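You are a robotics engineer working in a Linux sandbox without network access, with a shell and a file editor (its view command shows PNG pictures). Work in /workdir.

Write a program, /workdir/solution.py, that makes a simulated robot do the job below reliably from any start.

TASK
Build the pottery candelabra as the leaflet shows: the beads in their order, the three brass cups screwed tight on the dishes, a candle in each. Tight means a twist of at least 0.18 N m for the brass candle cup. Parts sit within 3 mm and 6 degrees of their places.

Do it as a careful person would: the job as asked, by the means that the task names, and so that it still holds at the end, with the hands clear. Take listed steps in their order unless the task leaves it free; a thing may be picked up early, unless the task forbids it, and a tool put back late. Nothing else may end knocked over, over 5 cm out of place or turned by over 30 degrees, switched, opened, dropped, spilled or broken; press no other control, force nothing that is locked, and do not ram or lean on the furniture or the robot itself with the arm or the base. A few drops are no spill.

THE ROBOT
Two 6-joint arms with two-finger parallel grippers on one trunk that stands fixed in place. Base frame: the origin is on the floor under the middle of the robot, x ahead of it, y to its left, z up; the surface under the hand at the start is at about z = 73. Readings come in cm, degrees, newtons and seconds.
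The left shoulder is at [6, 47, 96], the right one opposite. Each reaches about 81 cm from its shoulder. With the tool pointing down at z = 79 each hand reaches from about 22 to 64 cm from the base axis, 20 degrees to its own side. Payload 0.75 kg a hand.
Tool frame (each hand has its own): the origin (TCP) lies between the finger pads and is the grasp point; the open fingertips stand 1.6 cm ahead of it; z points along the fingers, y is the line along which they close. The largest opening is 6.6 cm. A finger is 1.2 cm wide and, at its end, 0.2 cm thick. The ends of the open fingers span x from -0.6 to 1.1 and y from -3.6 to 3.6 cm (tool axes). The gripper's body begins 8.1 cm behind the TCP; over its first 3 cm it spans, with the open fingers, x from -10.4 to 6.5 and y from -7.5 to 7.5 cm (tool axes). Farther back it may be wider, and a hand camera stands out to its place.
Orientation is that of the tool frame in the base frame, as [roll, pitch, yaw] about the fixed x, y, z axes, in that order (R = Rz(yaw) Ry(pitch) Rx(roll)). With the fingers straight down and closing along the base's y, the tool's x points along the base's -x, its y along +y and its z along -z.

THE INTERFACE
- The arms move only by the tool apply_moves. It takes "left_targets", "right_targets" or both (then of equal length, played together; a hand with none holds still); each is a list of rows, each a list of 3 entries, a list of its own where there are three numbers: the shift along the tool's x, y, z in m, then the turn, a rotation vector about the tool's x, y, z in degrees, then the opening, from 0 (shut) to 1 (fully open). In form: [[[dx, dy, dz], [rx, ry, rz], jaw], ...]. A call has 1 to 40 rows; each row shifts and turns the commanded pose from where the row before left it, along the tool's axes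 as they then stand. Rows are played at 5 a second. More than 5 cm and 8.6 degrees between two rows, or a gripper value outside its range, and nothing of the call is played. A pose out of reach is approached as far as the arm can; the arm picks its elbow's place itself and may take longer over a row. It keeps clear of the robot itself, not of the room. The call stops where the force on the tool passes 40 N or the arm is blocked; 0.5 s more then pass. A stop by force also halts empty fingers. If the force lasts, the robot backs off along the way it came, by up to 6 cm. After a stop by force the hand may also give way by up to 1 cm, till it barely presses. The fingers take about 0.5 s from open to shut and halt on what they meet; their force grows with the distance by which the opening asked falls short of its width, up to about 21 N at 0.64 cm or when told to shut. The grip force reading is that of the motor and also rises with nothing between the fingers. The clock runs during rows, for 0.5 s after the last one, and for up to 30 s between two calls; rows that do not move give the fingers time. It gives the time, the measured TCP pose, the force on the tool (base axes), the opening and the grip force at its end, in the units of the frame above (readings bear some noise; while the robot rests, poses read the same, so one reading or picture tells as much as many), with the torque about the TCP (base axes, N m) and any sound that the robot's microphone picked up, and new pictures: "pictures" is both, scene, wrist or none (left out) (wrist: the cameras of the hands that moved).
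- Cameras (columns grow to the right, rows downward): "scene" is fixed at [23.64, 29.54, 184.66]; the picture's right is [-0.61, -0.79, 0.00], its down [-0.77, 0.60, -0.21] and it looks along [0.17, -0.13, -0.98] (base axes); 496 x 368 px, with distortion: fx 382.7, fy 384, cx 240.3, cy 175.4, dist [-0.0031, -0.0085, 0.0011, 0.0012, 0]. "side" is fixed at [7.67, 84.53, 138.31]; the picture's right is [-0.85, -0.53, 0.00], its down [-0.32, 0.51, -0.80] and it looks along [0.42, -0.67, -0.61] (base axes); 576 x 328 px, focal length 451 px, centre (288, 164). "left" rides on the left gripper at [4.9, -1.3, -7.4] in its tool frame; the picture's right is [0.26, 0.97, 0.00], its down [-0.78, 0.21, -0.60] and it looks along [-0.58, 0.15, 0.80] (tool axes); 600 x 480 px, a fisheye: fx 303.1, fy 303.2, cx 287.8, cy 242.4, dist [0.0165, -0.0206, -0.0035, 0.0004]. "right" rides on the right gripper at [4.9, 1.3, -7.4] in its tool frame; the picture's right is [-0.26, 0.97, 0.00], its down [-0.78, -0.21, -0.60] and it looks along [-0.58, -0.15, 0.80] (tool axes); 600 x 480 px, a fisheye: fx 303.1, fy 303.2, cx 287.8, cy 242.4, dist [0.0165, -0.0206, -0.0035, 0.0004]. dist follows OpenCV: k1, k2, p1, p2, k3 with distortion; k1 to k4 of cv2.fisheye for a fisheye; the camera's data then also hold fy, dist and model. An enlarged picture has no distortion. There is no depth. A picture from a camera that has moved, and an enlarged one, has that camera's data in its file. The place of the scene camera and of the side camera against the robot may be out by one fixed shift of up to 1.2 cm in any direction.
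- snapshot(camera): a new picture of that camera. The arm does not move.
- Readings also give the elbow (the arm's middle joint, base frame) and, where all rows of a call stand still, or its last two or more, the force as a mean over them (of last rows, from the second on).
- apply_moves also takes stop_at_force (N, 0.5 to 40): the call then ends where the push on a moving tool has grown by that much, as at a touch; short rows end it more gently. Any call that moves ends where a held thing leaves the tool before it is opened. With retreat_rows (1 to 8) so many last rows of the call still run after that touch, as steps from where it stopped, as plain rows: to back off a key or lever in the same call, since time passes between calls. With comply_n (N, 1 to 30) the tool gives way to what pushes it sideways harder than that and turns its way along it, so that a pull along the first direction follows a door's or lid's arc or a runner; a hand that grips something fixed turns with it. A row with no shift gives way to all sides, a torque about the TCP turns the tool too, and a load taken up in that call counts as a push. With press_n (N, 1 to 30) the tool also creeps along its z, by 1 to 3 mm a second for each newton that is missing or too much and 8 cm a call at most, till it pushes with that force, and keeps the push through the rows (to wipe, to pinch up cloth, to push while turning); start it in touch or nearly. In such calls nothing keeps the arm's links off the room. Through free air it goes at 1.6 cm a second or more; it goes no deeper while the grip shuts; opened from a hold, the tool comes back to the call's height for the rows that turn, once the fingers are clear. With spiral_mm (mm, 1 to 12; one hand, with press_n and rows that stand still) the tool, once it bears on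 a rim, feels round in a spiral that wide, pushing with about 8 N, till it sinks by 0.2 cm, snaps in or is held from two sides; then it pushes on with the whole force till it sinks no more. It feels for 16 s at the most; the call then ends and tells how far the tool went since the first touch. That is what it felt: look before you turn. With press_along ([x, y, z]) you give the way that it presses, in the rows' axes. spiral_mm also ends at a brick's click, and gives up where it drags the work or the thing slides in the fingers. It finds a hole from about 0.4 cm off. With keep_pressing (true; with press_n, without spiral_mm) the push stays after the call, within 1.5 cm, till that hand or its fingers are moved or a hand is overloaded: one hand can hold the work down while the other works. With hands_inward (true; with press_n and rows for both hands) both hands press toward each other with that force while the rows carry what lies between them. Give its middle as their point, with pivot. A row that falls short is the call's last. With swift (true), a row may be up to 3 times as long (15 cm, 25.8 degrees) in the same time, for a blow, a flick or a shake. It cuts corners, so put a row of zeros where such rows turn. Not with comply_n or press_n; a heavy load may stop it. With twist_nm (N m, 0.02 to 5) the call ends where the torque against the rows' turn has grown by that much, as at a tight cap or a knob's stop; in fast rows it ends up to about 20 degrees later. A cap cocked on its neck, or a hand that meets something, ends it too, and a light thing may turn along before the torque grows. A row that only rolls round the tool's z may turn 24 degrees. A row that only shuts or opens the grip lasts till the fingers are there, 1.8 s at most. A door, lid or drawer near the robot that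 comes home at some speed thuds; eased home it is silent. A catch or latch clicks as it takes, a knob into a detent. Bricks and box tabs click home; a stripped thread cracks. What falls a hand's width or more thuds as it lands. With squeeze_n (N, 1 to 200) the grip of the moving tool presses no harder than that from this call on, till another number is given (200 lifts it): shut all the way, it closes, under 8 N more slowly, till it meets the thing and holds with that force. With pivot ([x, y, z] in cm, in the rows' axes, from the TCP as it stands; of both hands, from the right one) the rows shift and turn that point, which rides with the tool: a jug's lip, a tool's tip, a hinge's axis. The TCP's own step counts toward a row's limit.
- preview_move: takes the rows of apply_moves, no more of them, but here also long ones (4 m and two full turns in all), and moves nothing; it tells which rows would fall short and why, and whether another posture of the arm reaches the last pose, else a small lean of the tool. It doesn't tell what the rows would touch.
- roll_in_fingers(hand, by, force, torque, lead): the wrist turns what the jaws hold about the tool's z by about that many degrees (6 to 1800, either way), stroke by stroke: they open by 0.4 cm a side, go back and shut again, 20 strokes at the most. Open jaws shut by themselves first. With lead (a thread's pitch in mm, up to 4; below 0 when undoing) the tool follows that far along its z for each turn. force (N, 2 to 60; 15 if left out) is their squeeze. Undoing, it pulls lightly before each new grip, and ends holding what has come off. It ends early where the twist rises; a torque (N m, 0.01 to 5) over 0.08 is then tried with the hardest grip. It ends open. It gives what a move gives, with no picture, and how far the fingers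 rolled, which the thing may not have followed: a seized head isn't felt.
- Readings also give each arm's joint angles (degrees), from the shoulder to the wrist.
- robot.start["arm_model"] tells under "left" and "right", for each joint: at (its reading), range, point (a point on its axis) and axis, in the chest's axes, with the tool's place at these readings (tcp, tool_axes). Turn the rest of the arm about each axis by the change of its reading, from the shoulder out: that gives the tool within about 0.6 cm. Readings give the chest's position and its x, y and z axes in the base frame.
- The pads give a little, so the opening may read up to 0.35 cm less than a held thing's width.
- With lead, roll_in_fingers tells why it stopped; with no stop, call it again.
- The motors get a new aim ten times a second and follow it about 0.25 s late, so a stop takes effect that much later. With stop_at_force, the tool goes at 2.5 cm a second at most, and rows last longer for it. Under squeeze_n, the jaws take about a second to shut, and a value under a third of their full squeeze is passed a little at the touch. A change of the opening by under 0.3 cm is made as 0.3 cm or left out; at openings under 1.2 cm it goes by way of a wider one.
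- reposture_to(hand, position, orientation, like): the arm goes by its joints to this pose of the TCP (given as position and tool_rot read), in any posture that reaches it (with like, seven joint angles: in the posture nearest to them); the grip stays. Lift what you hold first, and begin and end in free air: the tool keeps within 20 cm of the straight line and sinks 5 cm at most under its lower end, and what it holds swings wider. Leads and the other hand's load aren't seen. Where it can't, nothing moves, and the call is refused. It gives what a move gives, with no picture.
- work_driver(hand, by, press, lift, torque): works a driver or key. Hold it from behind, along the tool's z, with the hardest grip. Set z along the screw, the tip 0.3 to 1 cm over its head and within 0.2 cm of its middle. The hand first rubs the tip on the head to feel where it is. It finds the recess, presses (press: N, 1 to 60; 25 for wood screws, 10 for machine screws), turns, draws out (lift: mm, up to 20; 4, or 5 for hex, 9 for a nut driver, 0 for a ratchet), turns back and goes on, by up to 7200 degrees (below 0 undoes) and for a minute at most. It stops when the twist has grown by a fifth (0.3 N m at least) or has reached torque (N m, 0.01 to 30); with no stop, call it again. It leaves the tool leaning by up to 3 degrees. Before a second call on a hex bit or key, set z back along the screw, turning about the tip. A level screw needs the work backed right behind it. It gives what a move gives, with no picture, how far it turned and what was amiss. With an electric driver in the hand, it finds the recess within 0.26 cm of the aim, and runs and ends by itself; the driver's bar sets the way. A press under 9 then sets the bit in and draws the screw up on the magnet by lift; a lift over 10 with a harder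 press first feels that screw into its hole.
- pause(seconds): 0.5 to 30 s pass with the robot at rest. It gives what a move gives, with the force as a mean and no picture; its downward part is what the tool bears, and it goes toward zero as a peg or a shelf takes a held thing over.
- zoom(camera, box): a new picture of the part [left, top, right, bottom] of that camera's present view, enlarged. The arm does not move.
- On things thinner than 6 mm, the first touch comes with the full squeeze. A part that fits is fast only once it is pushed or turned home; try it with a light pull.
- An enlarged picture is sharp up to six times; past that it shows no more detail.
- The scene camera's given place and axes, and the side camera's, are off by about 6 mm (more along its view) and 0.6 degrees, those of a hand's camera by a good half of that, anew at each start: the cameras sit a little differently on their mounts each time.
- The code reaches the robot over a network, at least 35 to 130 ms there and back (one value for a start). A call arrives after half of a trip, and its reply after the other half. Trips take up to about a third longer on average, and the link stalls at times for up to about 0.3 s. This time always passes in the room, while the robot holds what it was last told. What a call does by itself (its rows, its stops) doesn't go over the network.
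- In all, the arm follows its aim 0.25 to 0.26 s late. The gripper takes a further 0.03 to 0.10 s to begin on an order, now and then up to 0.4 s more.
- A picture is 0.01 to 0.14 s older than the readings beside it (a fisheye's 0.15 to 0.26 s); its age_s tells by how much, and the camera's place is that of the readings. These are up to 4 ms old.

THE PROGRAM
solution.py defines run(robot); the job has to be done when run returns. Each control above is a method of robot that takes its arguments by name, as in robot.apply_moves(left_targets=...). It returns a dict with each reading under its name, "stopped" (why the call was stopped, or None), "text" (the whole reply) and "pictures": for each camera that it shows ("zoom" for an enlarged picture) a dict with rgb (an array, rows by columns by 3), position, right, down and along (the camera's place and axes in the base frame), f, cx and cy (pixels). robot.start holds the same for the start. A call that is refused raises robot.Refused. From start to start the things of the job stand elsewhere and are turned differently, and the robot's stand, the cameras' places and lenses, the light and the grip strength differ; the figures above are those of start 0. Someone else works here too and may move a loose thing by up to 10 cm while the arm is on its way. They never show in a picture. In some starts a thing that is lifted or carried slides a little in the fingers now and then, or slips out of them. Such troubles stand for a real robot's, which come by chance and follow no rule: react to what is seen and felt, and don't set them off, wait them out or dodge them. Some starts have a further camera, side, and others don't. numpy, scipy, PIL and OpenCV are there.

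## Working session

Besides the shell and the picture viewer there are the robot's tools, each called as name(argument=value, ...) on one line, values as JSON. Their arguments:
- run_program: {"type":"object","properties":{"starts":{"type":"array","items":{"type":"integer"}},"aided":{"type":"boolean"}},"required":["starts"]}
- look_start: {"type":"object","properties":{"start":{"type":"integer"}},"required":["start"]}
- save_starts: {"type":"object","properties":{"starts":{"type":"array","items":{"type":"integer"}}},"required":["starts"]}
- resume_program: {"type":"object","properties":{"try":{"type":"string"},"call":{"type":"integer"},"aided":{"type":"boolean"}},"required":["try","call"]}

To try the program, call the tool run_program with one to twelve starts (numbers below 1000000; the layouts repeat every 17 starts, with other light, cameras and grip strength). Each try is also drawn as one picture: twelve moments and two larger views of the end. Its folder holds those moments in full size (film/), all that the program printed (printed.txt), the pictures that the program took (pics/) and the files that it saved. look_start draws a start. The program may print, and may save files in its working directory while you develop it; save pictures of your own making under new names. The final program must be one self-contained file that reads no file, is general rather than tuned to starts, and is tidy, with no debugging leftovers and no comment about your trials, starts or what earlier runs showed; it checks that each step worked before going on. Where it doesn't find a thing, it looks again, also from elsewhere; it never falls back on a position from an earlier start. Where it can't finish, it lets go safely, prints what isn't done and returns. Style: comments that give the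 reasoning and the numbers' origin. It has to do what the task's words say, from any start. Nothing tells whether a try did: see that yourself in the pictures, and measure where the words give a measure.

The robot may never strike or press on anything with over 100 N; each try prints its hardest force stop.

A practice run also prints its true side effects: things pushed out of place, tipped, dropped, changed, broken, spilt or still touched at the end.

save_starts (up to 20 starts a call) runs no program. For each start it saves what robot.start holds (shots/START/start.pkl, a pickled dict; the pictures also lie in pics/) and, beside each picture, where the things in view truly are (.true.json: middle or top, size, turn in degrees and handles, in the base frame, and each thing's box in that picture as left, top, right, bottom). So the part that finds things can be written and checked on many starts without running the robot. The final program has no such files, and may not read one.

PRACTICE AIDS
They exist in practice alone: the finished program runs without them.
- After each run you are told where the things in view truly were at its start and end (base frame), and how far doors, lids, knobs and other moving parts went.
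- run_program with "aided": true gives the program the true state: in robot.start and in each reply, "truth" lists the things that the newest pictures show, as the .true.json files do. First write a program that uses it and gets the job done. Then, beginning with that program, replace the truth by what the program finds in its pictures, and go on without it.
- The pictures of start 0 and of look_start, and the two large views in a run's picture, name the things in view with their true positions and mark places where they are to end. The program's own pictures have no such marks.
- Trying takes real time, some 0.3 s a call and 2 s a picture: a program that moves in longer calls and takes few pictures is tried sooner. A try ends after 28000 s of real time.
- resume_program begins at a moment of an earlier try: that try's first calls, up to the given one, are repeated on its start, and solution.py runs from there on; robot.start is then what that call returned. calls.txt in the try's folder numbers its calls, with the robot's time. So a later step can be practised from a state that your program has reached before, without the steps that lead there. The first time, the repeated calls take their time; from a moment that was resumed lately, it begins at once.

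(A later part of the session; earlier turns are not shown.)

run_program(starts=[0,1,3,4,5,6,7,8,26])

```text
start 0: the program ran to its end; ended at 1373 s after 822 calls; force stops 0; side effects: none; picture: runs/022_start0/film.png
truly, at the start (base frame, cm): candelabra base middle [36.3, 5.6, 80.0], turned 51.0 degrees; diamond bead middle [47.7, 29.6, 75.1], turned 99.0 degrees; ball bead middle [32.9, -24.7, 74.6], turned -77.0 degrees; disc bead middle [50.6, 41.4, 74.6], turned -59.0 degrees; drip dish middle [50.5, -17.6, 74.5], turned 66.0 degrees; beeswax candle middle [58.6, 22.0, 77.3], turned 146.0 degrees; ball bead middle [32.8, 42.3, 74.6], turned -167.0 degrees; disc bead middle [59.6, -8.9, 74.6], turned 114.0 degrees; barrel bead middle [47.5, 49.1, 76.4], turned 17.0 degrees; drip dish middle [60.5, -23.5, 74.5], turned -90.0 degrees; beeswax candle middle [59.4, 13.3, 77.3], turned -156.0 degrees; diamond bead middle [58.1, -35.3, 74.2], turned 105.0 degrees; ball bead middle [68.5, 19.8, 75.5], turned -30.0 degrees; disc bead middle [24.0, -13.5, 73.7], turned -58.0 degrees; drip dish middle [68.5, 48.9, 74.5], turned -1.0 degrees; beeswax candle middle [59.8, 32.5, 77.3], turned 62.0 degrees
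truly, at the end (base frame, cm): candelabra base middle [33.6, 3.2, 80.0], turned 49.0 degrees; diamond bead middle [27.2, -4.2, 76.3], turned 63.0 degrees; ball bead middle [33.7, 3.3, 77.1], turned -76.0 degrees; disc bead middle [26.9, -4.4, 81.4], turned -131.0 degrees; drip dish middle [33.3, 3.1, 85.7], turned 93.0 degrees; beeswax candle middle [33.2, 3.0, 90.2], turned 112.0 degrees; ball bead middle [27.0, -4.2, 79.1], turned -105.0 degrees; disc bead middle [33.7, 3.3, 79.4], turned 138.0 degrees; barrel bead middle [33.5, 3.2, 82.6], turned -34.0 degrees; drip dish middle [40.0, 10.8, 83.5], turned -45.0 degrees; beeswax candle middle [26.8, -4.5, 87.2], turned 168.0 degrees; diamond bead middle [40.3, 10.8, 77.1], turned 158.0 degrees; ball bead middle [40.2, 10.9, 79.9], turned -144.0 degrees; disc bead middle [40.1, 10.8, 82.2], turned -98.0 degrees; drip dish middle [27.0, -4.4, 82.7], turned -69.0 degrees; beeswax candle middle [39.9, 10.7, 88.0], turned 30.0 degrees
The candelabra is built.

start 1: the program ran to its end; ended at 978 s after 548 calls; force stops 0; side effects: none; picture: runs/022_start1/film.png
truly, at the start (base frame, cm): candelabra base middle [49.8, 1.6, 80.3], turned -96.0 degrees; diamond bead middle [45.4, 21.0, 75.1], turned -81.0 degrees; ball bead middle [44.2, -19.1, 75.5], turned 93.0 degrees; disc bead middle [52.5, 31.8, 74.6], turned 33.0 degrees; drip dish middle [28.0, -18.5, 73.6], turned 168.0 degrees; beeswax candle middle [62.5, 3.6, 77.3], turned -63.0 degrees; ball bead middle [43.2, 51.3, 74.6], turned -49.0 degrees; disc bead middle [67.7, -13.6, 74.6], turned -148.0 degrees; barrel bead middle [45.9, 27.3, 76.4], turned -177.0 degrees; drip dish middle [53.3, -29.3, 74.5], turned -137.0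 degrees; beeswax candle middle [59.9, -3.3, 77.3], turned 151.0 degrees; diamond bead middle [57.3, -41.0, 74.6], turned -62.0 degrees; ball bead middle [63.3, 8.5, 75.5], turned -10.0 degrees; disc bead middle [61.6, -30.7, 74.6], turned 81.0 degrees; drip dish middle [70.8, 26.8, 74.5], turned -100.0 degrees; beeswax candle middle [68.7, 34.4, 77.3], turned -96.0 degrees
truly, at the end (base frame, cm): candelabra base middle [31.8, 2.7, 79.9], turned -116.0 degrees; diamond bead middle [36.2, 11.8, 76.9], turned -46.0 degrees; ball bead middle [27.4, -6.4, 79.2], turned 118.0 degrees; disc bead middle [27.2, -6.3, 81.5], turned -47.0 degrees; drip dish middle [31.4, 2.6, 85.7], turned 23.0 degrees; beeswax candle middle [26.9, -6.4, 87.3], turned -94.0 degrees; ball bead middle [36.1, 11.6, 79.7], turned -133.0 degrees; disc bead middle [31.8, 2.7, 79.4], turned -33.0 degrees; barrel bead middle [31.5, 2.7, 82.6], turned 150.0 degrees; drip dish middle [27.2, -6.3, 82.8], turned -84.0 degrees; beeswax candle middle [35.6, 11.7, 87.8], turned 175.0 degrees; diamond bead middle [27.6, -6.4, 76.4], turned -108.0 degrees; ball bead middle [31.9, 2.8, 77.1], turned 34.0 degrees; disc bead middle [35.9, 11.6, 82.0], turned 97.0 degrees; drip dish middle [35.9, 11.7, 83.4], turned 107.0 degrees; beeswax candle middle [31.2, 2.7, 90.1], turned -155.0 degrees
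The candelabra is built.

start 3: the program ran to its end; ended at 1543 s after 846 calls; force stops 0; side effects: none; picture: runs/022_start3/film.png
truly, at the start (base frame, cm): candelabra base middle [44.1, 2.2, 80.2], turned -5.0 degrees; diamond bead middle [35.8, 20.3, 74.4], turned 14.0 degrees; ball bead middle [29.2, -43.4, 74.6], turned -120.0 degrees; disc bead middle [67.2, 28.8, 74.6], turned -9.0 degrees; drip dish middle [51.1, -25.2, 74.5], turned -27.0 degrees; beeswax candle middle [59.9, 15.4, 77.3], turned 71.0 degrees; ball bead middle [42.4, 46.2, 74.6], turned 167.0 degrees; disc bead middle [59.7, -14.7, 74.6], turned 120.0 degrees; barrel bead middle [44.7, 33.1, 76.4], turned -179.0 degrees; drip dish middle [60.3, -44.6, 73.6], turned -26.0 degrees; beeswax candle middle [57.8, -8.4, 77.3], turned 160.0 degrees; diamond bead middle [28.2, -17.5, 74.2], turned -144.0 degrees; ball bead middle [65.3, 11.2, 75.5], turned 2.0 degrees; disc bead middle [44.5, -43.6, 73.7], turned -86.0 degrees; drip dish middle [69.1, 36.9, 74.5], turned 71.0 degrees; beeswax candle middle [64.4, 22.9, 77.3], turned -142.0 degrees
truly, at the end (base frame, cm): candelabra base middle [36.2, 11.5, 80.1], turned -1.0 degrees; diamond bead middle [26.3, 11.8, 76.3], turned -84.0 degrees; ball bead middle [46.1, 11.3, 80.2], turned -167.0 degrees; disc bead middle [46.0, 11.3, 82.5], turned -17.0 degrees; drip dish middle [45.9, 11.3, 83.8], turned -57.0 degrees; beeswax candle middle [59.9, 15.4, 77.3], turned 71.0 degrees; ball bead middle [26.1, 11.7, 79.1], turned 55.0 degrees; disc bead middle [36.1, 11.5, 79.5], turned 149.0 degrees; barrel bead middle [35.9, 11.5, 82.7], turned 78.0 degrees; drip dish middle [46.5, 19.6, 74.5], turned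 -96.0 degrees; beeswax candle middle [57.8, -8.4, 77.3], turned 160.0 degrees; diamond bead middle [46.2, 11.3, 77.4], turned 169.0 degrees; ball bead middle [36.2, 11.5, 77.2], turned 95.0 degrees; disc bead middle [26.0, 11.7, 81.4], turned -60.0 degrees; drip dish middle [26.0, 11.8, 82.7], turned 9.0 degrees; beeswax candle middle [64.4, 22.9, 77.3], turned -142.0 degrees
Not finished: could not put a cup on rod 2: the mat and the table do not both show.  The steps after that are not done either.

start 4: the program ran to its end; ended at 1375 s after 820 calls; force stops 0; side effects: none; picture: runs/022_start4/film.png
truly, at the start (base frame, cm): candelabra base middle [49.6, 2.6, 80.3], turned 177.0 degrees; diamond bead middle [33.8, 28.1, 74.2], turned -150.0 degrees; ball bead middle [46.6, -23.2, 75.5], turned 70.0 degrees; disc bead middle [52.0, 37.0, 74.6], turned -90.0 degrees; drip dish middle [30.5, -11.8, 73.6], turned -88.0 degrees; beeswax candle middle [59.9, 22.4, 77.3], turned -17.0 degrees; ball bead middle [45.9, 46.8, 75.5], turned 135.0 degrees; disc bead middle [51.5, 18.5, 74.6], turned -82.0 degrees; barrel bead middle [32.5, 41.3, 75.5], turned 167.0 degrees; drip dish middle [55.5, -34.5, 73.6], turned -178.0 degrees; beeswax candle middle [68.5, -10.7, 77.3], turned 109.0 degrees; diamond bead middle [53.7, -16.6, 75.1], turned -25.0 degrees; ball bead middle [67.4, 20.5, 75.5], turned 98.0 degrees; disc bead middle [46.3, -36.2, 73.7], turned -35.0 degrees; drip dish middle [67.0, 32.1, 74.5], turned -45.0 degrees; beeswax candle middle [70.2, 43.3, 77.3], turned -122.0 degrees
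truly, at the end (base frame, cm): candelabra base middle [35.3, 11.3, 80.0], turned 179.0 degrees; diamond bead middle [45.4, 11.1, 77.2], turned -59.0 degrees; ball bead middle [35.4, 11.4, 77.1], turned -157.0 degrees; disc bead middle [35.3, 11.3, 79.4], turned 134.0 degrees; drip dish middle [25.1, 11.5, 82.7], turned -81.0 degrees; beeswax candle middle [34.9, 11.3, 90.2], turned -42.0 degrees; ball bead middle [45.2, 11.1, 80.0], turned 103.0 degrees; disc bead middle [45.1, 11.1, 82.3], turned -39.0 degrees; barrel bead middle [35.2, 11.3, 82.6], turned -98.0 degrees; drip dish middle [35.0, 11.4, 85.8], turned -148.0 degrees; beeswax candle middle [45.0, 11.1, 88.1], turned 134.0 degrees; diamond bead middle [25.5, 11.7, 76.3], turned 14.0 degrees; ball bead middle [25.3, 11.6, 79.1], turned 175.0 degrees; disc bead middle [25.3, 11.5, 81.4], turned 128.0 degrees; drip dish middle [45.2, 11.0, 83.6], turned 12.0 degrees; beeswax candle middle [25.0, 11.5, 87.2], turned 171.0 degrees
The candelabra is built.

start 5: the program ran to its end; ended at 1415 s after 868 calls; force stops 0; side effects: none; picture: runs/022_start5/film.png
truly, at the start (base frame, cm): candelabra base middle [41.5, 14.3, 80.1], turned -63.0 degrees; diamond bead middle [43.0, 33.5, 74.7], turned 39.0 degrees; ball bead middle [49.2, -15.1, 75.5], turned -17.0 degrees; disc bead middle [76.2, 42.2, 74.6], turned -65.0 degrees; drip dish middle [65.3, -11.4, 74.5], turned -57.0 degrees; beeswax candle middle [71.0, 15.0, 77.3], turned 56.0 degrees; ball bead middle [31.3, 52.1, 74.6], turned -26.0 degrees; disc bead middle [66.8, 7.6, 74.6], turned 43.0 degrees; barrel bead middle [40.4, 44.7, 74.7], turned 90.0 degrees; drip dish middle [38.0, -6.5, 73.6], turned 167.0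 degrees; beeswax candle middle [58.8, 22.4, 77.3], turned -109.0 degrees; diamond bead middle [57.1, -12.7, 75.1], turned 3.0 degrees; ball bead middle [69.0, 24.1, 75.5], turned 55.0 degrees; disc bead middle [58.7, -21.7, 74.6], turned -158.0 degrees; drip dish middle [61.3, 49.5, 74.5], turned 4.0 degrees; beeswax candle middle [55.4, 48.1, 77.3], turned -115.0 degrees
truly, at the end (base frame, cm): candelabra base middle [31.7, 9.6, 79.4], turned -78.0 degrees; diamond bead middle [29.6, 19.4, 76.2], turned 155.0 degrees; ball bead middle [33.8, -0.2, 79.0], turned 10.0 degrees; disc bead middle [29.7, 19.4, 81.3], turned 166.0 degrees; drip dish middle [29.7, 19.3, 82.6], turned -5.0 degrees; beeswax candle middle [29.7, 19.4, 87.1], turned 135.0 degrees; ball bead middle [29.7, 19.3, 79.0], turned -148.0 degrees; disc bead middle [31.7, 9.6, 78.9], turned -82.0 degrees; barrel bead middle [31.6, 9.6, 82.1], turned -126.0 degrees; drip dish middle [33.7, -0.3, 82.6], turned -90.0 degrees; beeswax candle middle [33.6, -0.2, 87.1], turned -143.0 degrees; diamond bead middle [33.7, -0.3, 76.2], turned 25.0 degrees; ball bead middle [31.8, 9.6, 76.6], turned 106.0 degrees; disc bead middle [33.7, -0.2, 81.3], turned -115.0 degrees; drip dish middle [31.7, 9.6, 85.2], turned 8.0 degrees; beeswax candle middle [31.7, 9.6, 89.7], turned -170.0 degrees
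The candelabra is built.

start 6: the program ran to its end; ended at 1062 s after 596 calls; force stops 0; side effects: none; picture: runs/022_start6/film.png
truly, at the start (base frame, cm): candelabra base middle [48.0, 10.0, 80.3], turned -90.0 degrees; diamond bead middle [37.8, 14.7, 74.6], turned -64.0 degrees; ball bead middle [28.9, -7.5, 74.6], turned -29.0 degrees; disc bead middle [50.8, 39.6, 74.6], turned -2.0 degrees; drip dish middle [49.4, -14.1, 74.5], turned -67.0 degrees; beeswax candle middle [55.5, 19.1, 77.3], turned -119.0 degrees; ball bead middle [30.6, 35.0, 74.6], turned -105.0 degrees; disc bead middle [61.4, 11.1, 74.6], turned 110.0 degrees; barrel bead middle [39.3, 45.6, 76.4], turned 92.0 degrees; drip dish middle [60.6, -26.6, 74.5], turned 83.0 degrees; beeswax candle middle [69.8, 13.0, 77.3], turned -110.0 degrees; diamond bead middle [32.0, -22.6, 74.2], turned -180.0 degrees; ball bead middle [62.4, 20.2, 75.5], turned -46.0 degrees; disc bead middle [57.9, -36.4, 73.7], turned 134.0 degrees; drip dish middle [65.6, 47.6, 74.5], turned -48.0 degrees; beeswax candle middle [58.9, 36.9, 77.3], turned 73.0 degrees
truly, at the end (base frame, cm): candelabra base middle [29.8, 11.3, 79.4], turned -98.0 degrees; diamond bead middle [31.2, 21.2, 76.2], turned -87.0 degrees; ball bead middle [29.8, 11.3, 76.6], turned -158.0 degrees; disc bead middle [31.1, 21.3, 81.3], turned -62.0 degrees; drip dish middle [29.7, 11.3, 85.2], turned -12.0 degrees; beeswax candle middle [28.5, 1.4, 87.1], turned -144.0 degrees; ball bead middle [28.4, 1.4, 79.0], turned 127.0 degrees; disc bead middle [29.8, 11.3, 78.9], turned 97.0 degrees; barrel bead middle [29.8, 11.4, 82.1], turned 7.0 degrees; drip dish middle [28.5, 1.3, 82.6], turned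 128.0 degrees; beeswax candle middle [31.2, 21.1, 87.1], turned 132.0 degrees; diamond bead middle [28.4, 1.3, 76.2], turned 112.0 degrees; ball bead middle [31.1, 21.2, 79.0], turned -77.0 degrees; disc bead middle [28.5, 1.4, 81.3], turned 178.0 degrees; drip dish middle [31.1, 21.1, 82.6], turned 102.0 degrees; beeswax candle middle [29.8, 11.2, 89.7], turned 25.0 degrees
The candelabra is built.

start 7: the program ran to its end; ended at 1017 s after 577 calls; force stops 0; side effects: none; picture: runs/022_start7/film.png
truly, at the start (base frame, cm): candelabra base middle [48.0, -10.0, 80.3], turned -90.0 degrees; diamond bead middle [38.0, -8.1, 74.7], turned 46.0 degrees; ball bead middle [34.2, -42.3, 74.6], turned 134.0 degrees; disc bead middle [52.0, 17.0, 74.6], turned -90.0 degrees; drip dish middle [45.0, -33.2, 74.5], turned -57.0 degrees; beeswax candle middle [69.1, 7.1, 77.3], turned 153.0 degrees; ball bead middle [32.3, 18.6, 74.6], turned -134.0 degrees; disc bead middle [56.5, 1.1, 74.6], turned 176.0 degrees; barrel bead middle [42.8, 20.3, 76.4], turned -103.0 degrees; drip dish middle [60.5, -43.5, 74.5], turned -90.0 degrees; beeswax candle middle [57.7, -16.5, 77.3], turned -174.0 degrees; diamond bead middle [48.2, -56.5, 74.2], turned 155.0 degrees; ball bead middle [64.5, -12.1, 75.5], turned -91.0 degrees; disc bead middle [40.3, -57.2, 73.7], turned 124.0 degrees; drip dish middle [59.4, 19.5, 74.5], turned 92.0 degrees; beeswax candle middle [50.1, 26.4, 77.3], turned 93.0 degrees
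truly, at the end (base frame, cm): candelabra base middle [31.5, -3.1, 79.4], turned -85.0 degrees; diamond bead middle [32.5, -13.1, 76.2], turned 156.0 degrees; ball bead middle [31.6, -3.2, 76.6], turned -94.0 degrees; disc bead middle [32.4, -13.0, 81.3], turned 166.0 degrees; drip dish middle [31.5, -3.2, 85.2], turned -36.0 degrees; beeswax candle middle [30.7, 6.8, 87.1], turned -133.0 degrees; ball bead middle [30.7, 6.9, 79.0], turned -145.0 degrees; disc bead middle [31.5, -3.1, 78.9], turned -68.0 degrees; barrel bead middle [31.6, -3.1, 82.1], turned -130.0 degrees; drip dish middle [32.5, -13.0, 82.6], turned -42.0 degrees; beeswax candle middle [31.5, -3.1, 89.7], turned -145.0 degrees; diamond bead middle [30.6, 6.8, 76.2], turned -87.0 degrees; ball bead middle [32.4, -13.1, 79.0], turned 29.0 degrees; disc bead middle [30.7, 6.9, 81.3], turned -94.0 degrees; drip dish middle [30.7, 6.9, 82.6], turned 128.0 degrees; beeswax candle middle [32.5, -13.1, 87.1], turned 33.0 degrees
The candelabra is built.

start 8: the program ran to its end; ended at 418 s after 253 calls; force stops 0; side effects: none; picture: runs/022_start8/film.png
truly, at the start (base frame, cm): candelabra base middle [42.9, 6.9, 80.1], turned 166.0 degrees; diamond bead middle [44.2, 20.5, 75.1], turned -121.0 degrees; ball bead middle [42.3, -36.1, 74.6], turned 179.0 degrees; disc bead middle [56.7, 35.5, 74.6], turned -98.0 degrees; drip dish middle [57.5, -23.5, 74.5], turned -90.0 degrees; beeswax candle middle [64.8, -7.0, 77.3], turned 34.0 degrees; ball bead middle [38.2, 36.5, 74.6], turned 170.0 degrees; disc bead middle [63.2, 13.1, 74.6], turned 101.0 degrees; barrel bead middle [47.6, 43.7, 76.4], turned -27.0 degrees; drip dish middle [57.4, -33.5, 74.5], turned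 125.0 degrees; beeswax candle middle [62.4, -0.9, 77.3], turned -113.0 degrees; diamond bead middle [39.4, -25.8, 74.2], turned 102.0 degrees; ball bead middle [72.2, 25.6, 75.5], turned -111.0 degrees; disc bead middle [53.8, -14.3, 74.6], turned 129.0 degrees; drip dish middle [67.8, 43.5, 74.5], turned 23.0 degrees; beeswax candle middle [76.7, 36.9, 77.3], turned -151.0 degrees
truly, at the end (base frame, cm): candelabra base middle [35.9, 12.5, 79.9], turned 168.0 degrees; diamond bead middle [44.2, 20.5, 75.1], turned -121.0 degrees; ball bead middle [42.3, -36.1, 74.6], turned 179.0 degrees; disc bead middle [56.7, 35.5, 74.6], turned -98.0 degrees; drip dish middle [57.5, -23.5, 74.5], turned -90.0 degrees; beeswax candle middle [64.8, -7.0, 77.3], turned 34.0 degrees; ball bead middle [38.2, 36.5, 74.6], turned 170.0 degrees; disc bead middle [63.2, 13.1, 74.6], turned 101.0 degrees; barrel bead middle [47.6, 43.7, 76.4], turned -27.0 degrees; drip dish middle [57.4, -33.5, 74.5], turned 125.0 degrees; beeswax candle middle [62.4, -0.9, 77.3], turned -113.0 degrees; diamond bead middle [39.4, -25.8, 74.2], turned 102.0 degrees; ball bead middle [72.2, 25.6, 75.5], turned -111.0 degrees; disc bead middle [53.8, -14.3, 74.6], turned 129.0 degrees; drip dish middle [67.8, 43.5, 74.5], turned 23.0 degrees; beeswax candle middle [76.7, 36.9, 77.3], turned -151.0 degrees
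Not finished: could not bring the base within reach: it takes too many moves.  The steps after that are not done either.

start 26: the program ran to its end; ended at 1007 s after 596 calls; force stops 0; side effects: none; picture: runs/022_start26/film.png
truly, at the start (base frame, cm): candelabra base middle [34.5, 5.7, 79.9], turned -100.0 degrees; diamond bead middle [43.2, 28.1, 75.1], turned -88.0 degrees; ball bead middle [39.6, -20.2, 75.5], turned -87.0 degrees; disc bead middle [60.1, 45.6, 74.4], turned 112.0 degrees; drip dish middle [49.6, -28.6, 74.5], turned -1.0 degrees; beeswax candle middle [63.2, 15.0, 77.3], turned -134.0 degrees; ball bead middle [35.5, 30.5, 74.6], turned 39.0 degrees; disc bead middle [58.1, 4.5, 74.6], turned -94.0 degrees; barrel bead middle [46.0, 36.3, 76.4], turned 90.0 degrees; drip dish middle [58.5, -39.9, 73.6], turned 73.0 degrees; beeswax candle middle [58.7, 18.0, 77.3], turned 63.0 degrees; diamond bead middle [41.8, -13.8, 75.1], turned -33.0 degrees; ball bead middle [52.9, 17.7, 75.5], turned 67.0 degrees; disc bead middle [37.8, -28.5, 74.3], turned -112.0 degrees; drip dish middle [70.1, 40.0, 74.5], turned -168.0 degrees; beeswax candle middle [53.1, 41.0, 77.3], turned -136.0 degrees
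truly, at the end (base frame, cm): candelabra base middle [30.5, 1.3, 79.4], turned -100.0 degrees; diamond bead middle [32.2, 11.2, 76.2], turned -113.0 degrees; ball bead middle [30.5, 1.3, 76.6], turned -149.0 degrees; disc bead middle [32.2, 11.1, 81.3], turned 139.0 degrees; drip dish middle [30.6, 1.4, 85.2], turned 73.0 degrees; beeswax candle middle [28.8, -8.5, 87.1], turned -170.0 degrees; ball bead middle [28.8, -8.6, 79.0], turned 11.0 degrees; disc bead middle [30.4, 1.3, 78.9], turned -37.0 degrees; barrel bead middle [30.5, 1.4, 82.1], turned 43.0 degrees; drip dish middle [28.8, -8.6, 82.6], turned 124.0 degrees; beeswax candle middle [32.2, 11.2, 87.1], turned 41.0 degrees; diamond bead middle [28.7, -8.5, 76.2], turned -18.0 degrees; ball bead middle [32.2, 11.2, 79.0], turned 46.0 degrees; disc bead middle [28.8, -8.6, 81.3], turned -54.0 degrees; drip dish middle [32.2, 11.1, 82.6], turned 144.0 degrees; beeswax candle middle [30.6, 1.4, 89.7], turned 171.0 degrees
The candelabra is built.
```

```bash
cd /workdir; for s in 0 1 3 4 5 6 7 8 26; do echo "== $s"; grep -E "TROUBLE|stopped [^t]|entered False|\] drag|set down|look around" runs/022_start$s/debug.txt | cut -c1-200; done
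```

```text
== 0
[16 30s] drag [-4. -2.  0.] [] right cost 0.7
[23 52s] drag [-4. -2.  0.] [] right cost 0.6
[43 80s] drag [-1.  0.  0.] [] right cost 1.1
[101 175s] stopped stopped in row 8 (left hand): the held thing left the tool; the commanded pose is now the measured one
[101 175s] TROUBLE stopped in row 8 (left hand): the held thing left the tool
[168 281s] set down left candle [51.  27.  77.3] [-0.  0.  1.] cost 0.7
[234 385s] TROUBLE the fingers did not get hold of the disc
[270 447s] TROUBLE the disc is not where it was seen
[283 469s] TROUBLE the disc is not where it was seen
[296 490s] look around ['cup 71 38 0.74', 'cup 60 -15 0.73', 'dish 51 -18 0.72', 'candle 53 27 0.70', 'candle 62 33 0.67', 'dish 69 49 0.50']
[299 501s] look around ['cup 47 -38 0.74', 'disc 24 -13 0.55', 'candle 61 15 0.49', 'cup 60 -24 0.46', 'diamond 62 -45 0.45']
[302 512s] look around ['cup 69 37 0.83', 'barrel 48 50 0.78', 'dish 69 49 0.70', 'candle 60 33 0.67', 'candle 51 27 0.52', 'disc 37 82 0.44']
[305 524s] look around ['cup 47 -38 0.72', 'dish 61 -23 0.58', 'cup 27 -56 0.55']
[308 537s] look around ['barrel 47 49 0.76', 'candle 52 25 0.46', 'candle 60 33 0.43']
[311 549s] look around ['dish 61 -23 0.62', 'cup 47 -38 0.47', 'cup 36 -77 0.45', 'cup 42 -77 0.45', 'dish 55 -78 0.44']
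[464 820s] stopped stopped in row 22 (right hand): the torque grew by the amount asked; the commanded pose is now the measured one
[495 860s] set down left cup [54.   42.   75.38] [ 0. -0.  1.] cost 0.8
[544 950s] stopped stopped in row 22 (left hand): the torque grew by the amount asked; the commanded pose is now the measured one
[572 987s] set down right cup [24.   12.   74.48] [-0. -0.  1.] cost 2.3
[594 1020s] TROUBLE the fingers did not get hold of the cup
[621 1052s] TROUBLE the fingers did not get hold of the cup
[634 1070s] look around ['candle 60 33 0.69', 'candle 51 27 0.68', 'cup 23 12 0.63']
[637 1077s] look around ['candle 57 12 0.45']
[640 1084s] look around ['candle 60 33 0.68', 'candle 51 27 0.52', 'disc 37 82 0.41']
[643 1094s] look around ['cup 27 -55 0.47']
[646 1104s] look around ['candle 60 33 0.48', 'cup 51 27 0.44']
[649 1115s] look around ['cup 42 -77 0.48', 'cup 36 -77 0.46', 'dish 55 -78 0.45', 'cup 31 -77 0.43']
[677 1163s] entered False
[737 1255s] stopped stopped in row 6 (left hand): the torque grew by the amount asked; the commanded pose is now the measured one
== 1
[16 32s] drag [-19.   1.   0.] [] right cost 0.9
[23 54s] drag [-19.   1.   0.] [] right cost 0.6
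[43 85s] drag [-3.  0.  0.] [] left cost 1.0
[327 564s] set down left cup [54.   33.   75.38] [ 0. -0.  1.] cost 0.4
[371 656s] stopped stopped in row 22 (left hand): the torque grew by the amount asked; the commanded pose is now the measured one
[426 761s] stopped stopped in row 23 (right hand): the torque grew by the amount asked; the commanded pose is now the measured one
[474 859s] stopped stopped in row 24 (right hand): the torque grew by the amount asked; the commanded pose is now the measured one
== 3
[16 31s] drag [-9.  9.  0.] [] right cost 0.3
[23 53s] drag [-10.   8.   0.] [] right cost 0.3
[43 82s] drag [-1.  2.  0.] [] right cost 0.3
[72 127s] TROUBLE the fingers did not get hold of the diamond
[344 572s] set down left cup [54.   33.   75.38] [ 0. -0.  1.] cost 0.4
[398 672s] stopped stopped in row 22 (left hand): the torque grew by the amount asked; the commanded pose is now the measured one
[417 700s] set down right cup [24.    0.   74.48] [-0. -0.  1.] cost 3.6
[426 720s] TROUBLE the cup is no longer where it was
[445 748s] set down right cup [24.    0.   74.48] [ 0. -0.  1.] cost 5.3
[456 776s] TROUBLE the cup is no longer where it was
[469 795s] look around ['cup 31 -7 0.82', 'candle 59 -8 0.66', 'dish 45 20 0.48', 'disc 22 -1 0.44']
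[516 884s] stopped stopped in row 23 (left hand): the torque grew by the amount asked; the commanded pose is now the measured one
[537 911s] TROUBLE the fingers did not get hold of the cup
[564 943s] TROUBLE the fingers did not get hold of the cup
[577 959s] look around ['candle 58 -8 0.70', 'disc 22 -1 0.44', 'dish 45 21 0.43']
[580 967s] look around ['dish 46 20 0.56']
[583 975s] look around ['candle 64 24 0.63', 'disc 46 20 0.47', 'dish 36 80 0.43']
[586 984s] look around []
[589 992s] look around []
[592 1002s] TROUBLE the mat and the table do not both show
[605 1018s] look around ['candle 58 -7 0.65', 'dish 45 21 0.46', 'cup 23 0 0.45']
[608 1025s] look around ['dish 46 20 0.55']
[611 1032s] look around ['candle 64 24 0.62', 'disc 46 20 0.47', 'dish 36 80 0.43']
[614 1041s] look around []
[617 1050s] look around []
[620 1060s] TROUBLE the mat and the table do not both show
[633 1076s] look around ['candle 57 -7 0.65', 'dish 45 20 0.50', 'cup 23 0 0.46']
[636 1083s] look around ['dish 46 20 0.55', 'candle 59 16 0.41']
[639 1091s] look around ['candle 64 24 0.65', 'disc 46 20 0.48', 'dish 36 80 0.43']
[642 1100s] look around []
[645 1108s] look around []
[648 1119s] TROUBLE the mat and the table do not both show
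[661 1135s] look around ['candle 57 -7 0.67', 'dish 45 20 0.51', 'cup 23 -0 0.47']
[664 1143s] look around ['dish 46 20 0.53']
[667 1150s] look around ['candle 64 24 0.65', 'disc 46 20 0.47']
[670 1159s] look around []
[673 1168s] look around ['cup 64 25 0.41']
[676 1179s] TROUBLE the mat and the table do not both show
[689 1197s] look around ['candle 58 -8 0.66', 'dish 45 20 0.48']
[692 1204s] look around ['dish 46 20 0.54']
[695 1212s] look around ['candle 64 24 0.66', 'disc 46 20 0.48', 'dish 36 80 0.41']
[698 1221s] look around []
[701 1230s] look around []
[704 1240s] TROUBLE the mat and the table do not both show
[717 1256s] look around ['candle 58 -8 0.67', 'dish 45 21 0.48']
[720 1263s] look around ['dish 46 20 0.54']
[723 1271s] look around ['candle 64 24 0.65', 'disc 46 20 0.47', 'dish 36 80 0.40']
[726 1280s] look around []
[729 1289s] look around ['cup 64 25 0.41']
[732 1299s] TROUBLE the mat and the table do not both show
[745 1319s] look around ['candle 58 -8 0.67', 'dish 45 20 0.45']
[748 1327s] look around ['dish 46 20 0.54', 'candle 59 16 0.40']
[751 1334s] look around ['candle 64 24 0.65', 'disc 46 20 0.46', 'dish 35 80 0.41']
[754 1344s] look around []
[757 1352s] look around []
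[760 1363s] TROUBLE the mat and the table do not both show
[773 1378s] look around ['candle 58 -7 0.65', 'dish 45 20 0.50', 'cup 23 0 0.49']
[776 1386s] look around ['dish 46 20 0.55']
[779 1393s] look around ['candle 64 24 0.63', 'disc 46 20 0.46', 'dish 36 80 0.41']
[782 1402s] look around []
[785 1411s] look around []
[788 1421s] TROUBLE the mat and the table do not both show
[801 1437s] look around ['candle 58 -8 0.67', 'dish 45 21 0.47', 'disc 22 -1 0.45']
[804 1444s] look around ['dish 46 20 0.54']
[807 1451s] look around ['candle 64 24 0.66', 'disc 46 20 0.48']
[810 1460s] look around []
[813 1469s] look around ['cup 64 24 0.40']
[816 1479s] TROUBLE the mat and the table do not both show
[829 1495s] look around ['candle 57 -7 0.65', 'dish 45 21 0.51', 'cup 23 0 0.46']
[832 1502s] look around ['dish 46 20 0.55']
[835 1510s] look around ['candle 64 24 0.66', 'disc 46 20 0.47']
[838 1519s] look around []
[841 1528s] look around []
[844 1538s] TROUBLE the mat and the table do not both show
== 4
[16 31s] drag [-16.   9.   0.] [] right cost 0.4
[23 54s] drag [-16.   9.   0.] [] right cost 0.4
[43 86s] drag [-2.  2.  0.] [] right cost 0.3
[159 283s] set down left candle [45.  27.  77.3] [-0.  0.  1.] cost 1.0
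[203 356s] stopped stopped in row 5 (left hand): the held thing left the tool; the commanded pose is now the measured one
[203 356s] TROUBLE stopped in row 5 (left hand): the held thing left the tool
[222 390s] TROUBLE the disc is not on its rod
[287 493s] stopped stopped in row 7 (right hand): the held thing left the tool; the commanded pose is now the measured one
[287 493s] TROUBLE stopped in row 7 (right hand): the held thing left the tool
[333 568s] stopped stopped in row 6 (left hand): the held thing left the tool; the commanded pose is now the measured one
[333 568s] TROUBLE stopped in row 6 (left hand): the held thing left the tool
[430 722s] entered False
[494 835s] stopped stopped in row 22 (left hand): the torque grew by the amount asked; the commanded pose is now the measured one
[527 889s] set down left cup [33.   24.   74.48] [-0. -0.  1.] cost 4.7
[576 986s] stopped stopped in row 22 (left hand): the torque grew by the amount asked; the commanded pose is now the measured one
[600 1031s] set down right cup [24.    0.   74.48] [-0.  0.  1.] cost 3.3
[639 1086s] entered False
[655 1103s] entered False
[673 1122s] entered False
[674 1123s] TROUBLE the cup does not go on
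[675 1124s] set down left cup [27.   -3.   74.48] [ 0. -0.  1.] cost 1.5
[736 1243s] stopped stopped in row 23 (left hand): the torque grew by the amount asked; the commanded pose is now the measured one
== 5
[16 33s] drag [-11.  -3.   0.] [] right cost 1.9
[23 55s] drag [-11.  -3.   0.] [] right cost 1.9
[233 424s] set down left barrel [48.   21.   75.55] [ 0.88  0.47 -0.  ] cost 22.1
[332 597s] set down left cup [54.   36.   75.38] [ 0. -0.  1.] cost 0.8
[390 699s] stopped stopped in row 24 (left hand): the torque grew by the amount asked; the commanded pose is now the measured one
[411 720s] stopped stopped in row 2 (left hand): the torque grew by the amount asked; the commanded pose is now the measured one
[499 852s] stopped stopped in row 2 (right hand): the torque grew by the amount asked; the commanded pose is now the measured one
[525 884s] set down right cup [24.    0.   74.48] [-0. -0.  1.] cost 7.3
[547 918s] TROUBLE the fingers did not get hold of the cup
[574 950s] TROUBLE the fingers did not get hold of the cup
[587 967s] look around ['cup 23 -1 0.58', 'candle 55 49 0.44']
[590 974s] look around ['cup 24 -1 0.58']
[593 981s] look around ['candle 59 22 0.66', 'candle 71 15 0.49', 'candle 56 49 0.49']
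[596 990s] look around ['cup 32 -48 0.54']
[606 1013s] stopped stopped in row 1 (left hand): the arm was blocked (hand on something outside); the commanded pose is now the measured one
[606 1013s] TROUBLE stopped in row 1 (left hand): the arm was blocked (hand on something outside)
[619 1022s] TROUBLE the base is not where it was expected
[631 1030s] TROUBLE the base is not where it was expected
[643 1038s] TROUBLE the base is not where it was expected
[655 1046s] TROUBLE the base is not where it was expected
[668 1062s] look around ['cup 23 -1 0.65', 'candle 55 49 0.42']
[671 1068s] look around ['cup 24 -1 0.56']
[674 1075s] look around ['candle 59 22 0.67', 'candle 72 15 0.49', 'candle 56 49 0.49']
[677 1084s] look around ['cup 32 -48 0.51']
[685 1104s] TROUBLE the fingers did not get hold of the cup
[698 1121s] look around ['cup 23 -1 0.66', 'candle 56 49 0.41']
[701 1128s] look around ['cup 24 -0 0.57']
[704 1136s] look around ['candle 59 23 0.69', 'candle 56 49 0.51', 'candle 71 15 0.49']
[707 1144s] look around ['cup 32 -48 0.55']
[710 1154s] look around []
[713 1164s] look around ['cup 70 -72 0.42', 'cup 43 -72 0.41']
[763 1265s] stopped stopped in row 22 (left hand): the torque grew by the amount asked; the commanded pose is now the measured one
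[804 1320s] TROUBLE the base is not where it was expected
== 6
[16 30s] drag [-21.   1.   0.] ['diamond'] left cost 1.5
[24 44s] set down left diamond [42.  33.  75.1] [-0. -0.  1.] cost 2.1
[29 53s] drag [-21.   1.   0.] [] left cost 1.5
[319 541s] set down left cup [51.   45.   75.38] [0. 0. 1.] cost 0.4
[333 572s] set down left cup [51.   45.   75.26] [ 0.54  0.84 -0.  ] cost 22.0
[345 599s] set down left cup [45.   18.   75.38] [0. 0. 1.] cost 2.6
[398 700s] stopped stopped in row 22 (left hand): the torque grew by the amount asked; the commanded pose is now the measured one
[453 800s] stopped stopped in row 23 (right hand): the torque grew by the amount asked; the commanded pose is now the measured one
[470 836s] set down left cup [51.   45.   75.38] [-0.  0.  1.] cost 1.5
[520 945s] stopped stopped in row 22 (left hand): the torque grew by the amount asked; the commanded pose is now the measured one
== 7
[16 32s] drag [-18.   8.   0.] ['diamond'] right cost 0.9
[23 46s] set down right diamond [ 33.  -27.   74.2] [ 0. -0.  1.] cost 3.6
[28 61s] drag [-18.   8.   0.] [] right cost 0.9
[146 271s] set down right candle [ 48.  -21.   77.3] [0. 0. 1.] cost 0.8
[324 569s] set down left cup [54.   36.   74.48] [-0. -0.  1.] cost 2.3
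[336 594s] set down left cup [54.   39.   74.48] [-0.  0.  1.] cost 0.5
[388 690s] stopped stopped in row 22 (left hand): the torque grew by the amount asked; the commanded pose is now the measured one
[446 797s] stopped stopped in row 23 (right hand): the torque grew by the amount asked; the commanded pose is now the measured one
[501 896s] stopped stopped in row 22 (right hand): the torque grew by the amount asked; the commanded pose is now the measured one
== 8
[16 32s] drag [-9.  6.  0.] [] right cost 0.3
[23 54s] drag [-9.  7.  0.] [] right cost 0.3
[43 85s] drag [-4.  1.  0.] [] right cost 0.3
[65 120s] drag [-3.  1.  0.] [] right cost 0.3
[87 155s] drag [-2.  2.  0.] [] right cost 0.3
[109 190s] drag [-2.  2.  0.] [] right cost 0.3
[131 224s] drag [-2.  1.  0.] [] right cost 0.3
[153 259s] drag [-2.  1.  0.] [] right cost 0.3
[175 292s] drag [-2.  1.  0.] [] right cost 0.3
[197 326s] drag [-2.  1.  0.] [] right cost 0.3
[219 360s] drag [-2.  1.  0.] [] right cost 0.3
[241 395s] drag [-2.  1.  0.] [] right cost 0.3
== 26
[16 34s] drag [-6. -3.  0.] [] right cost 0.8
[23 55s] drag [-5. -4.  0.] [] right cost 0.7
[327 552s] set down left cup [51.   30.   75.38] [ 0. -0.  1.] cost 0.9
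[377 645s] stopped stopped in row 23 (left hand): the torque grew by the amount asked; the commanded pose is now the measured one
[429 748s] stopped stopped in row 23 (right hand): the torque grew by the amount asked; the commanded pose is now the measured one
[458 791s] entered False
[498 862s] stopped stopped in row 22 (right hand): the torque grew by the amount asked; the commanded pose is now the measured one
[532 910s] entered False
```

```bash
cd /workdir && awk -F'[][ ]' '$2>=16 && $2<=90' runs/022_start8/debug.txt | cut -c1-220 | head -90
```

```text
[16 32s]   follow left 9 miss [-0.1  -0.01  0.54 -0.05 -0.34 -0.09] xyz [ 0.04 -0.18  0.29] F [1.3, -2.6, -0.2] 
[16 32s] sight left score 0.93 len 101 doubt 0.22 [-0.01 -0.    0.05 -0.01  0.02 -0.07]
[16 32s] offset [ 1.85 -1.24  0.  ] base [43.99  6.55 75.46] [ -4.48  -1.07 165.69]
[16 32s] drag [-9.  6.  0.] [] right cost 0.3
[17 35s]   follow left 11 miss [ 0.29  0.11 -0.16  0.08  0.14  0.2 ] xyz [ 0.16  0.06 -0.03] F [1.5, -2.2, 0.2] 
[19 39s]   follow right 12 miss [-0.17  0.29 -0.59  0.28  0.31  0.38] xyz [-0.12 -0.02 -0.04] F [-4.0, -4.2, -0.8] 
[19 39s] camera right [ 0.09 -0.14 -0.11] [ 0.01  0.03 -0.  ] [np.float64(0.98), np.float64(0.97)]
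[19 39s] sight right score 0.87 len 129 doubt 3.20 [-0.54  0.39 -0.12 -0.34 -0.44 -1.96]
[20 44s]   follow right 12 miss [ 0.22 -0.21  0.34 -0.05 -0.08 -0.36] xyz [ 0.23 -0.06 -0.02] F [2.5, 3.5, -0.6] 
[20 44s] sight right score 0.93 len 105 doubt 0.25 [-0.11 -0.01  0.01  0.05  0.2   0.06]
[21 47s]   follow right 9 miss [ 0.02  0.02  0.26 -0.39  0.02  0.44] xyz [0.02 0.15 0.2 ] F [1.5, 2.0, -1.0] 
[21 47s] sight right score 0.87 len 121 doubt 0.27 [ 0.13 -0.2   0.02 -0.22 -0.29 -0.38]
[22 51s]   follow right 15 miss [-0.13 -0.08 -0.19  0.16 -0.29 -0.57] xyz [-0.17 -0.08 -0.23] F [-3.8, -4.8, -1.0] 
[22 51s] sight right score 0.89 len 117 doubt 0.21 [ 0.06  0.05  0.02  0.01 -0.16  0.05]
[23 54s]   follow right 9 miss [ 0.18 -0.11  0.6  -0.07 -0.23  0.31] xyz [0.22 0.02 0.24] F [3.1, 4.6, 0.0] 
[23 54s] sight right score 0.86 len 136 doubt 0.21 [ 0.01 -0.01  0.01 -0.04 -0.03 -0.04]
[23 54s] drag [-9.  7.  0.] [] right cost 0.3
[24 56s]   follow right 5 miss [-0.24  0.23 -0.28 -0.12  0.06 -0.27] xyz [-0.29  0.1   0.07] F [0.6, 1.0, 1.0] 
[24 56s] sight right score 0.86 len 113 doubt 0.19 [ 0.07 -0.06  0.07 -0.08  0.   -0.11]
[25 58s]   follow right 5 miss [ 0.02 -0.13 -0.34 -0.04  0.34  0.32] xyz [-0.05 -0.11 -0.31] F [-3.6, -3.5, 0.4] 
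[26 59s]   follow right 3 miss [ 0.14  0.09 -0.17  0.61  0.1  -0.49] xyz [ 0.2  -0.19  0.  ] F [-2.4, -4.6, 0.3] touch
[27 61s]   follow right 0 miss [-0.16 -0.1   0.28  0.07 -0.39 -0.19] xyz [-0.14  0.1   0.  ] F [-3.7, -4.8, 1.7] touch
[27 61s] gap 0.76 33.1
[28 64s]   follow right 15 miss [ 3.54  0.12 -0.05  0.85 -0.62 -0.43] xyz [ 3.75 -2.13  0.02] F [0.0, -12.4, 5.1] touch
[29 65s]   follow right 1 miss [-0.06  0.03  0.02  0.3  -0.09 -0.55] xyz [-0.01 -0.    0.04] F [-2.2, -1.0, -3.0] touch
[30 67s]   follow right 0 miss [-0.01 -0.01  0.03  0.33 -0.02  0.07] xyz [ 0.06 -0.02  0.01] F [-1.4, -3.1, -0.7] touch
[31 69s]   follow right 8 miss [ 0.31 -0.28  0.72 -0.09 -0.22  0.29] xyz [0.4  0.03 0.13] F [2.9, 4.7, -0.8] 
[32 72s]   follow right 14 miss [ 0.21  0.35 -0.61  0.17  0.33 -0.41] xyz [ 0.12 -0.21 -0.15] F [0.4, 2.1, 1.3] 
[42 73s] base in map 0.86 171
[42 73s] survey [37.1  12.3  74.98] ['dish 59 -24 0.86', 'dish 69 43 0.85', 'barrel 48 44 0.85', 'dish 58 -34 0.84', 'candle 66 -7 0.84', 'candle 63 -1 0.83', 'ball 39 36 0.82', 'diamond 40 -26 0.82', 'disc 58 35 0.81', 
[43 85s]   follow left 10 miss [-0.08  0.05 -0.22 -0.12  0.3  -0.43] xyz [-0.08 -0.08 -0.07] F [-1.5, 1.8, -0.3] 
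[43 85s] sight left score 0.87 len 109 doubt 1.51 [-0.16  0.01  0.85 -0.36 -2.87 -0.64]
[43 85s] offset [ 1.67 -1.22  0.  ] base [38.78 11.09 75.79] [ -4.25   0.15 170.32]
[43 85s] drag [-4.  1.  0.] [] right cost 0.3
[44 88s]   follow left 10 miss [ 0.29  0.28 -0.01  0.36 -0.41  0.96] xyz [0.23 0.23 0.13] F [0.4, -2.9, 0.5] 
[46 93s]   follow right 14 miss [ 0.11  0.21 -0.31  0.24  0.31 -0.23] xyz [ 0.14 -0.1   0.09] F [0.3, 0.0, 1.8] 
[46 93s] sight right score 0.88 len 107 doubt 0.25 [ 0.1  -0.    0.08 -0.15 -0.12  0.  ]
[47 95s]   follow right 5 miss [ 0.03 -0.28  0.3   0.26 -0.25 -0.02] xyz [ 0.08 -0.04 -0.16] F [-2.8, -4.6, 1.1] 
[48 96s]   follow right 3 miss [-0.06 -0.05  0.17 -0.34 -0.23  0.05] xyz [-0.12  0.07  0.01] F [-2.3, -4.6, 1.1] touch
[49 97s]   follow right 0 miss [ 0.1  -0.17  0.18  0.16 -0.01  0.04] xyz [ 0.15 -0.04 -0.08] F [-3.8, -6.6, 2.2] touch
[49 97s] gap 0.76 33.2
[50 99s]   follow right 6 miss [ 2.62 -0.13  0.34  0.41  0.14  0.07] xyz [ 2.81 -1.24  0.1 ] F [9.3, 4.7, -3.7] touch
[51 100s]   follow right 1 miss [ 0.15  0.04  0.02 -0.88 -0.06  0.86] xyz [-0.   -0.01  0.03] F [-1.2, -0.3, -5.9] touch
[52 102s]   follow right 0 miss [-0.06 -0.07  0.22  0.26  0.02 -0.26] xyz [0.03 0.1  0.07] F [-0.7, -1.5, -0.5] touch
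[53 104s]   follow right 8 miss [-0.   -0.08  0.38 -0.54 -0.15  0.12] xyz [-0.05  0.16  0.12] F [3.1, 4.4, -1.5] 
[54 107s]   follow right 14 miss [ 0.08  0.12 -0.25 -0.12  0.16  0.36] xyz [-0.02 -0.06 -0.07] F [0.1, 3.0, 1.3] 
[64 108s] base in map 0.85 171
[64 108s] survey [35.5  12.3  74.98] ['dish 58 -24 0.86', 'barrel 48 44 0.85', 'dish 68 43 0.85', 'dish 58 -34 0.84', 'candle 66 -7 0.83', 'diamond 40 -26 0.82', 'candle 63 -1 0.82', 'ball 39 36 0.82', 'cup 67 30 0.81', 
[65 120s]   follow left 10 miss [-0.14  0.09 -0.39 -0.09  0.63 -0.36] xyz [-0.08 -0.13 -0.12] F [-3.0, 2.8, 0.4] 
[65 120s] sight left score 0.89 len 111 doubt 1.51 [-0.08  0.    0.01  0.04 -0.06 -0.23]
[65 120s] offset [ 2.07 -1.43  0.  ] base [37.57 10.88 75.83] [ -4.45   0.21 170.05]
[65 120s] drag [-3.  1.  0.] [] right cost 0.3
[66 123s]   follow left 10 miss [ 0.51 -0.01  0.21  0.29 -0.53  1.01] xyz [0.32 0.16 0.1 ] F [0.8, -1.5, 0.7] 
[68 128s]   follow right 14 miss [ 0.02 -0.03 -0.11  0.23  0.01 -0.28] xyz [ 0.04 -0.08 -0.1 ] F [-0.2, -1.2, 2.2] 
[68 128s] sight right score 0.86 len 108 doubt 0.24 [ 0.07 -0.03  0.03 -0.09  0.08 -0.11]
[69 130s]   follow right 5 miss [-0.06 -0.01  0.04  0.06  0.1  -0.23] xyz [-0.03  0.07  0.03] F [-1.4, -4.4, 0.8] 
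[70 131s]   follow right 3 miss [-0.01 -0.07  0.06 -0.68 -0.11  0.87] xyz [-0.13  0.04 -0.06] F [-2.7, -4.5, 0.7] touch
[71 132s]   follow right 0 miss [ 0.13 -0.1   0.18  0.07  0.02  0.05] xyz [ 0.17 -0.01  0.01] F [-2.5, -3.4, 2.4] touch
[71 132s] gap 0.76 32.4
[72 134s]   follow right 4 miss [ 2.37 -0.18  0.48  0.46 -0.25  0.02] xyz [ 2.56 -1.16  0.07] F [8.6, 6.8, -2.4] touch
[73 134s]   follow right 1 miss [ 0.07  0.11 -0.18 -0.49  0.13  0.55] xyz [-0.03 -0.02  0.02] F [2.0, 3.1, -2.1] touch
[74 136s]   follow right 0 miss [ 0.04  0.    0.05 -0.4  -0.32  0.3 ] xyz [-0.05 -0.06 -0.03] F [0.1, -0.2, -1.0] touch
[75 138s]   follow right 8 miss [ 0.04  0.22 -0.27  0.17  0.34 -0.1 ] xyz [ 0.06 -0.02  0.12] F [2.4, 5.1, -0.8] 
[76 142s]   follow right 14 miss [ 0.41 -0.04  0.07 -0.6  -0.24  0.64] xyz [-0.02 -0.05  0.02] F [0.5, 3.2, -0.1] 
[86 142s] base in map 0.85 171
[86 142s] survey [35.5  11.9  74.98] ['dish 59 -24 0.86', 'barrel 49 43 0.85', 'dish 69 43 0.85', 'dish 59 -34 0.84', 'candle 66 -7 0.84', 'ball 39 36 0.82', 'candle 64 -1 0.82', 'diamond 41 -26 0.82', 'candle 78 37 0.82
[87 155s]   follow left 10 miss [-0.07 -0.07  0.14 -0.08  0.08 -0.4 ] xyz [-0.01 -0.12  0.01] F [-1.7, 2.1, -0.1] 
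[87 155s] sight left score 0.87 len 112 doubt 1.51 [-0.01  0.01  0.04  0.01  0.16 -0.29]
[87 155s] offset [ 1.67 -1.17  0.  ] base [37.17 10.74 75.87] [ -4.2    0.3  169.73]
[87 155s] drag [-2.  2.  0.] [] right cost 0.3
[88 158s]   follow left 10 miss [ 0.09  0.   -0.02  0.18 -0.21  0.7 ] xyz [ 0.09  0.1  -0.01] F [0.0, -3.3, -0.1] 
[90 163s]   follow right 14 miss [ 0.11 -0.16  0.48  0.14 -0.35 -0.07] xyz [0.19 0.02 0.09] F [1.0, 1.1, 0.8] 
[90 163s] sight right score 0.88 len 109 doubt 0.24 [-0.01 -0.03 -0.03 -0.14 -0.03  0.03]
```

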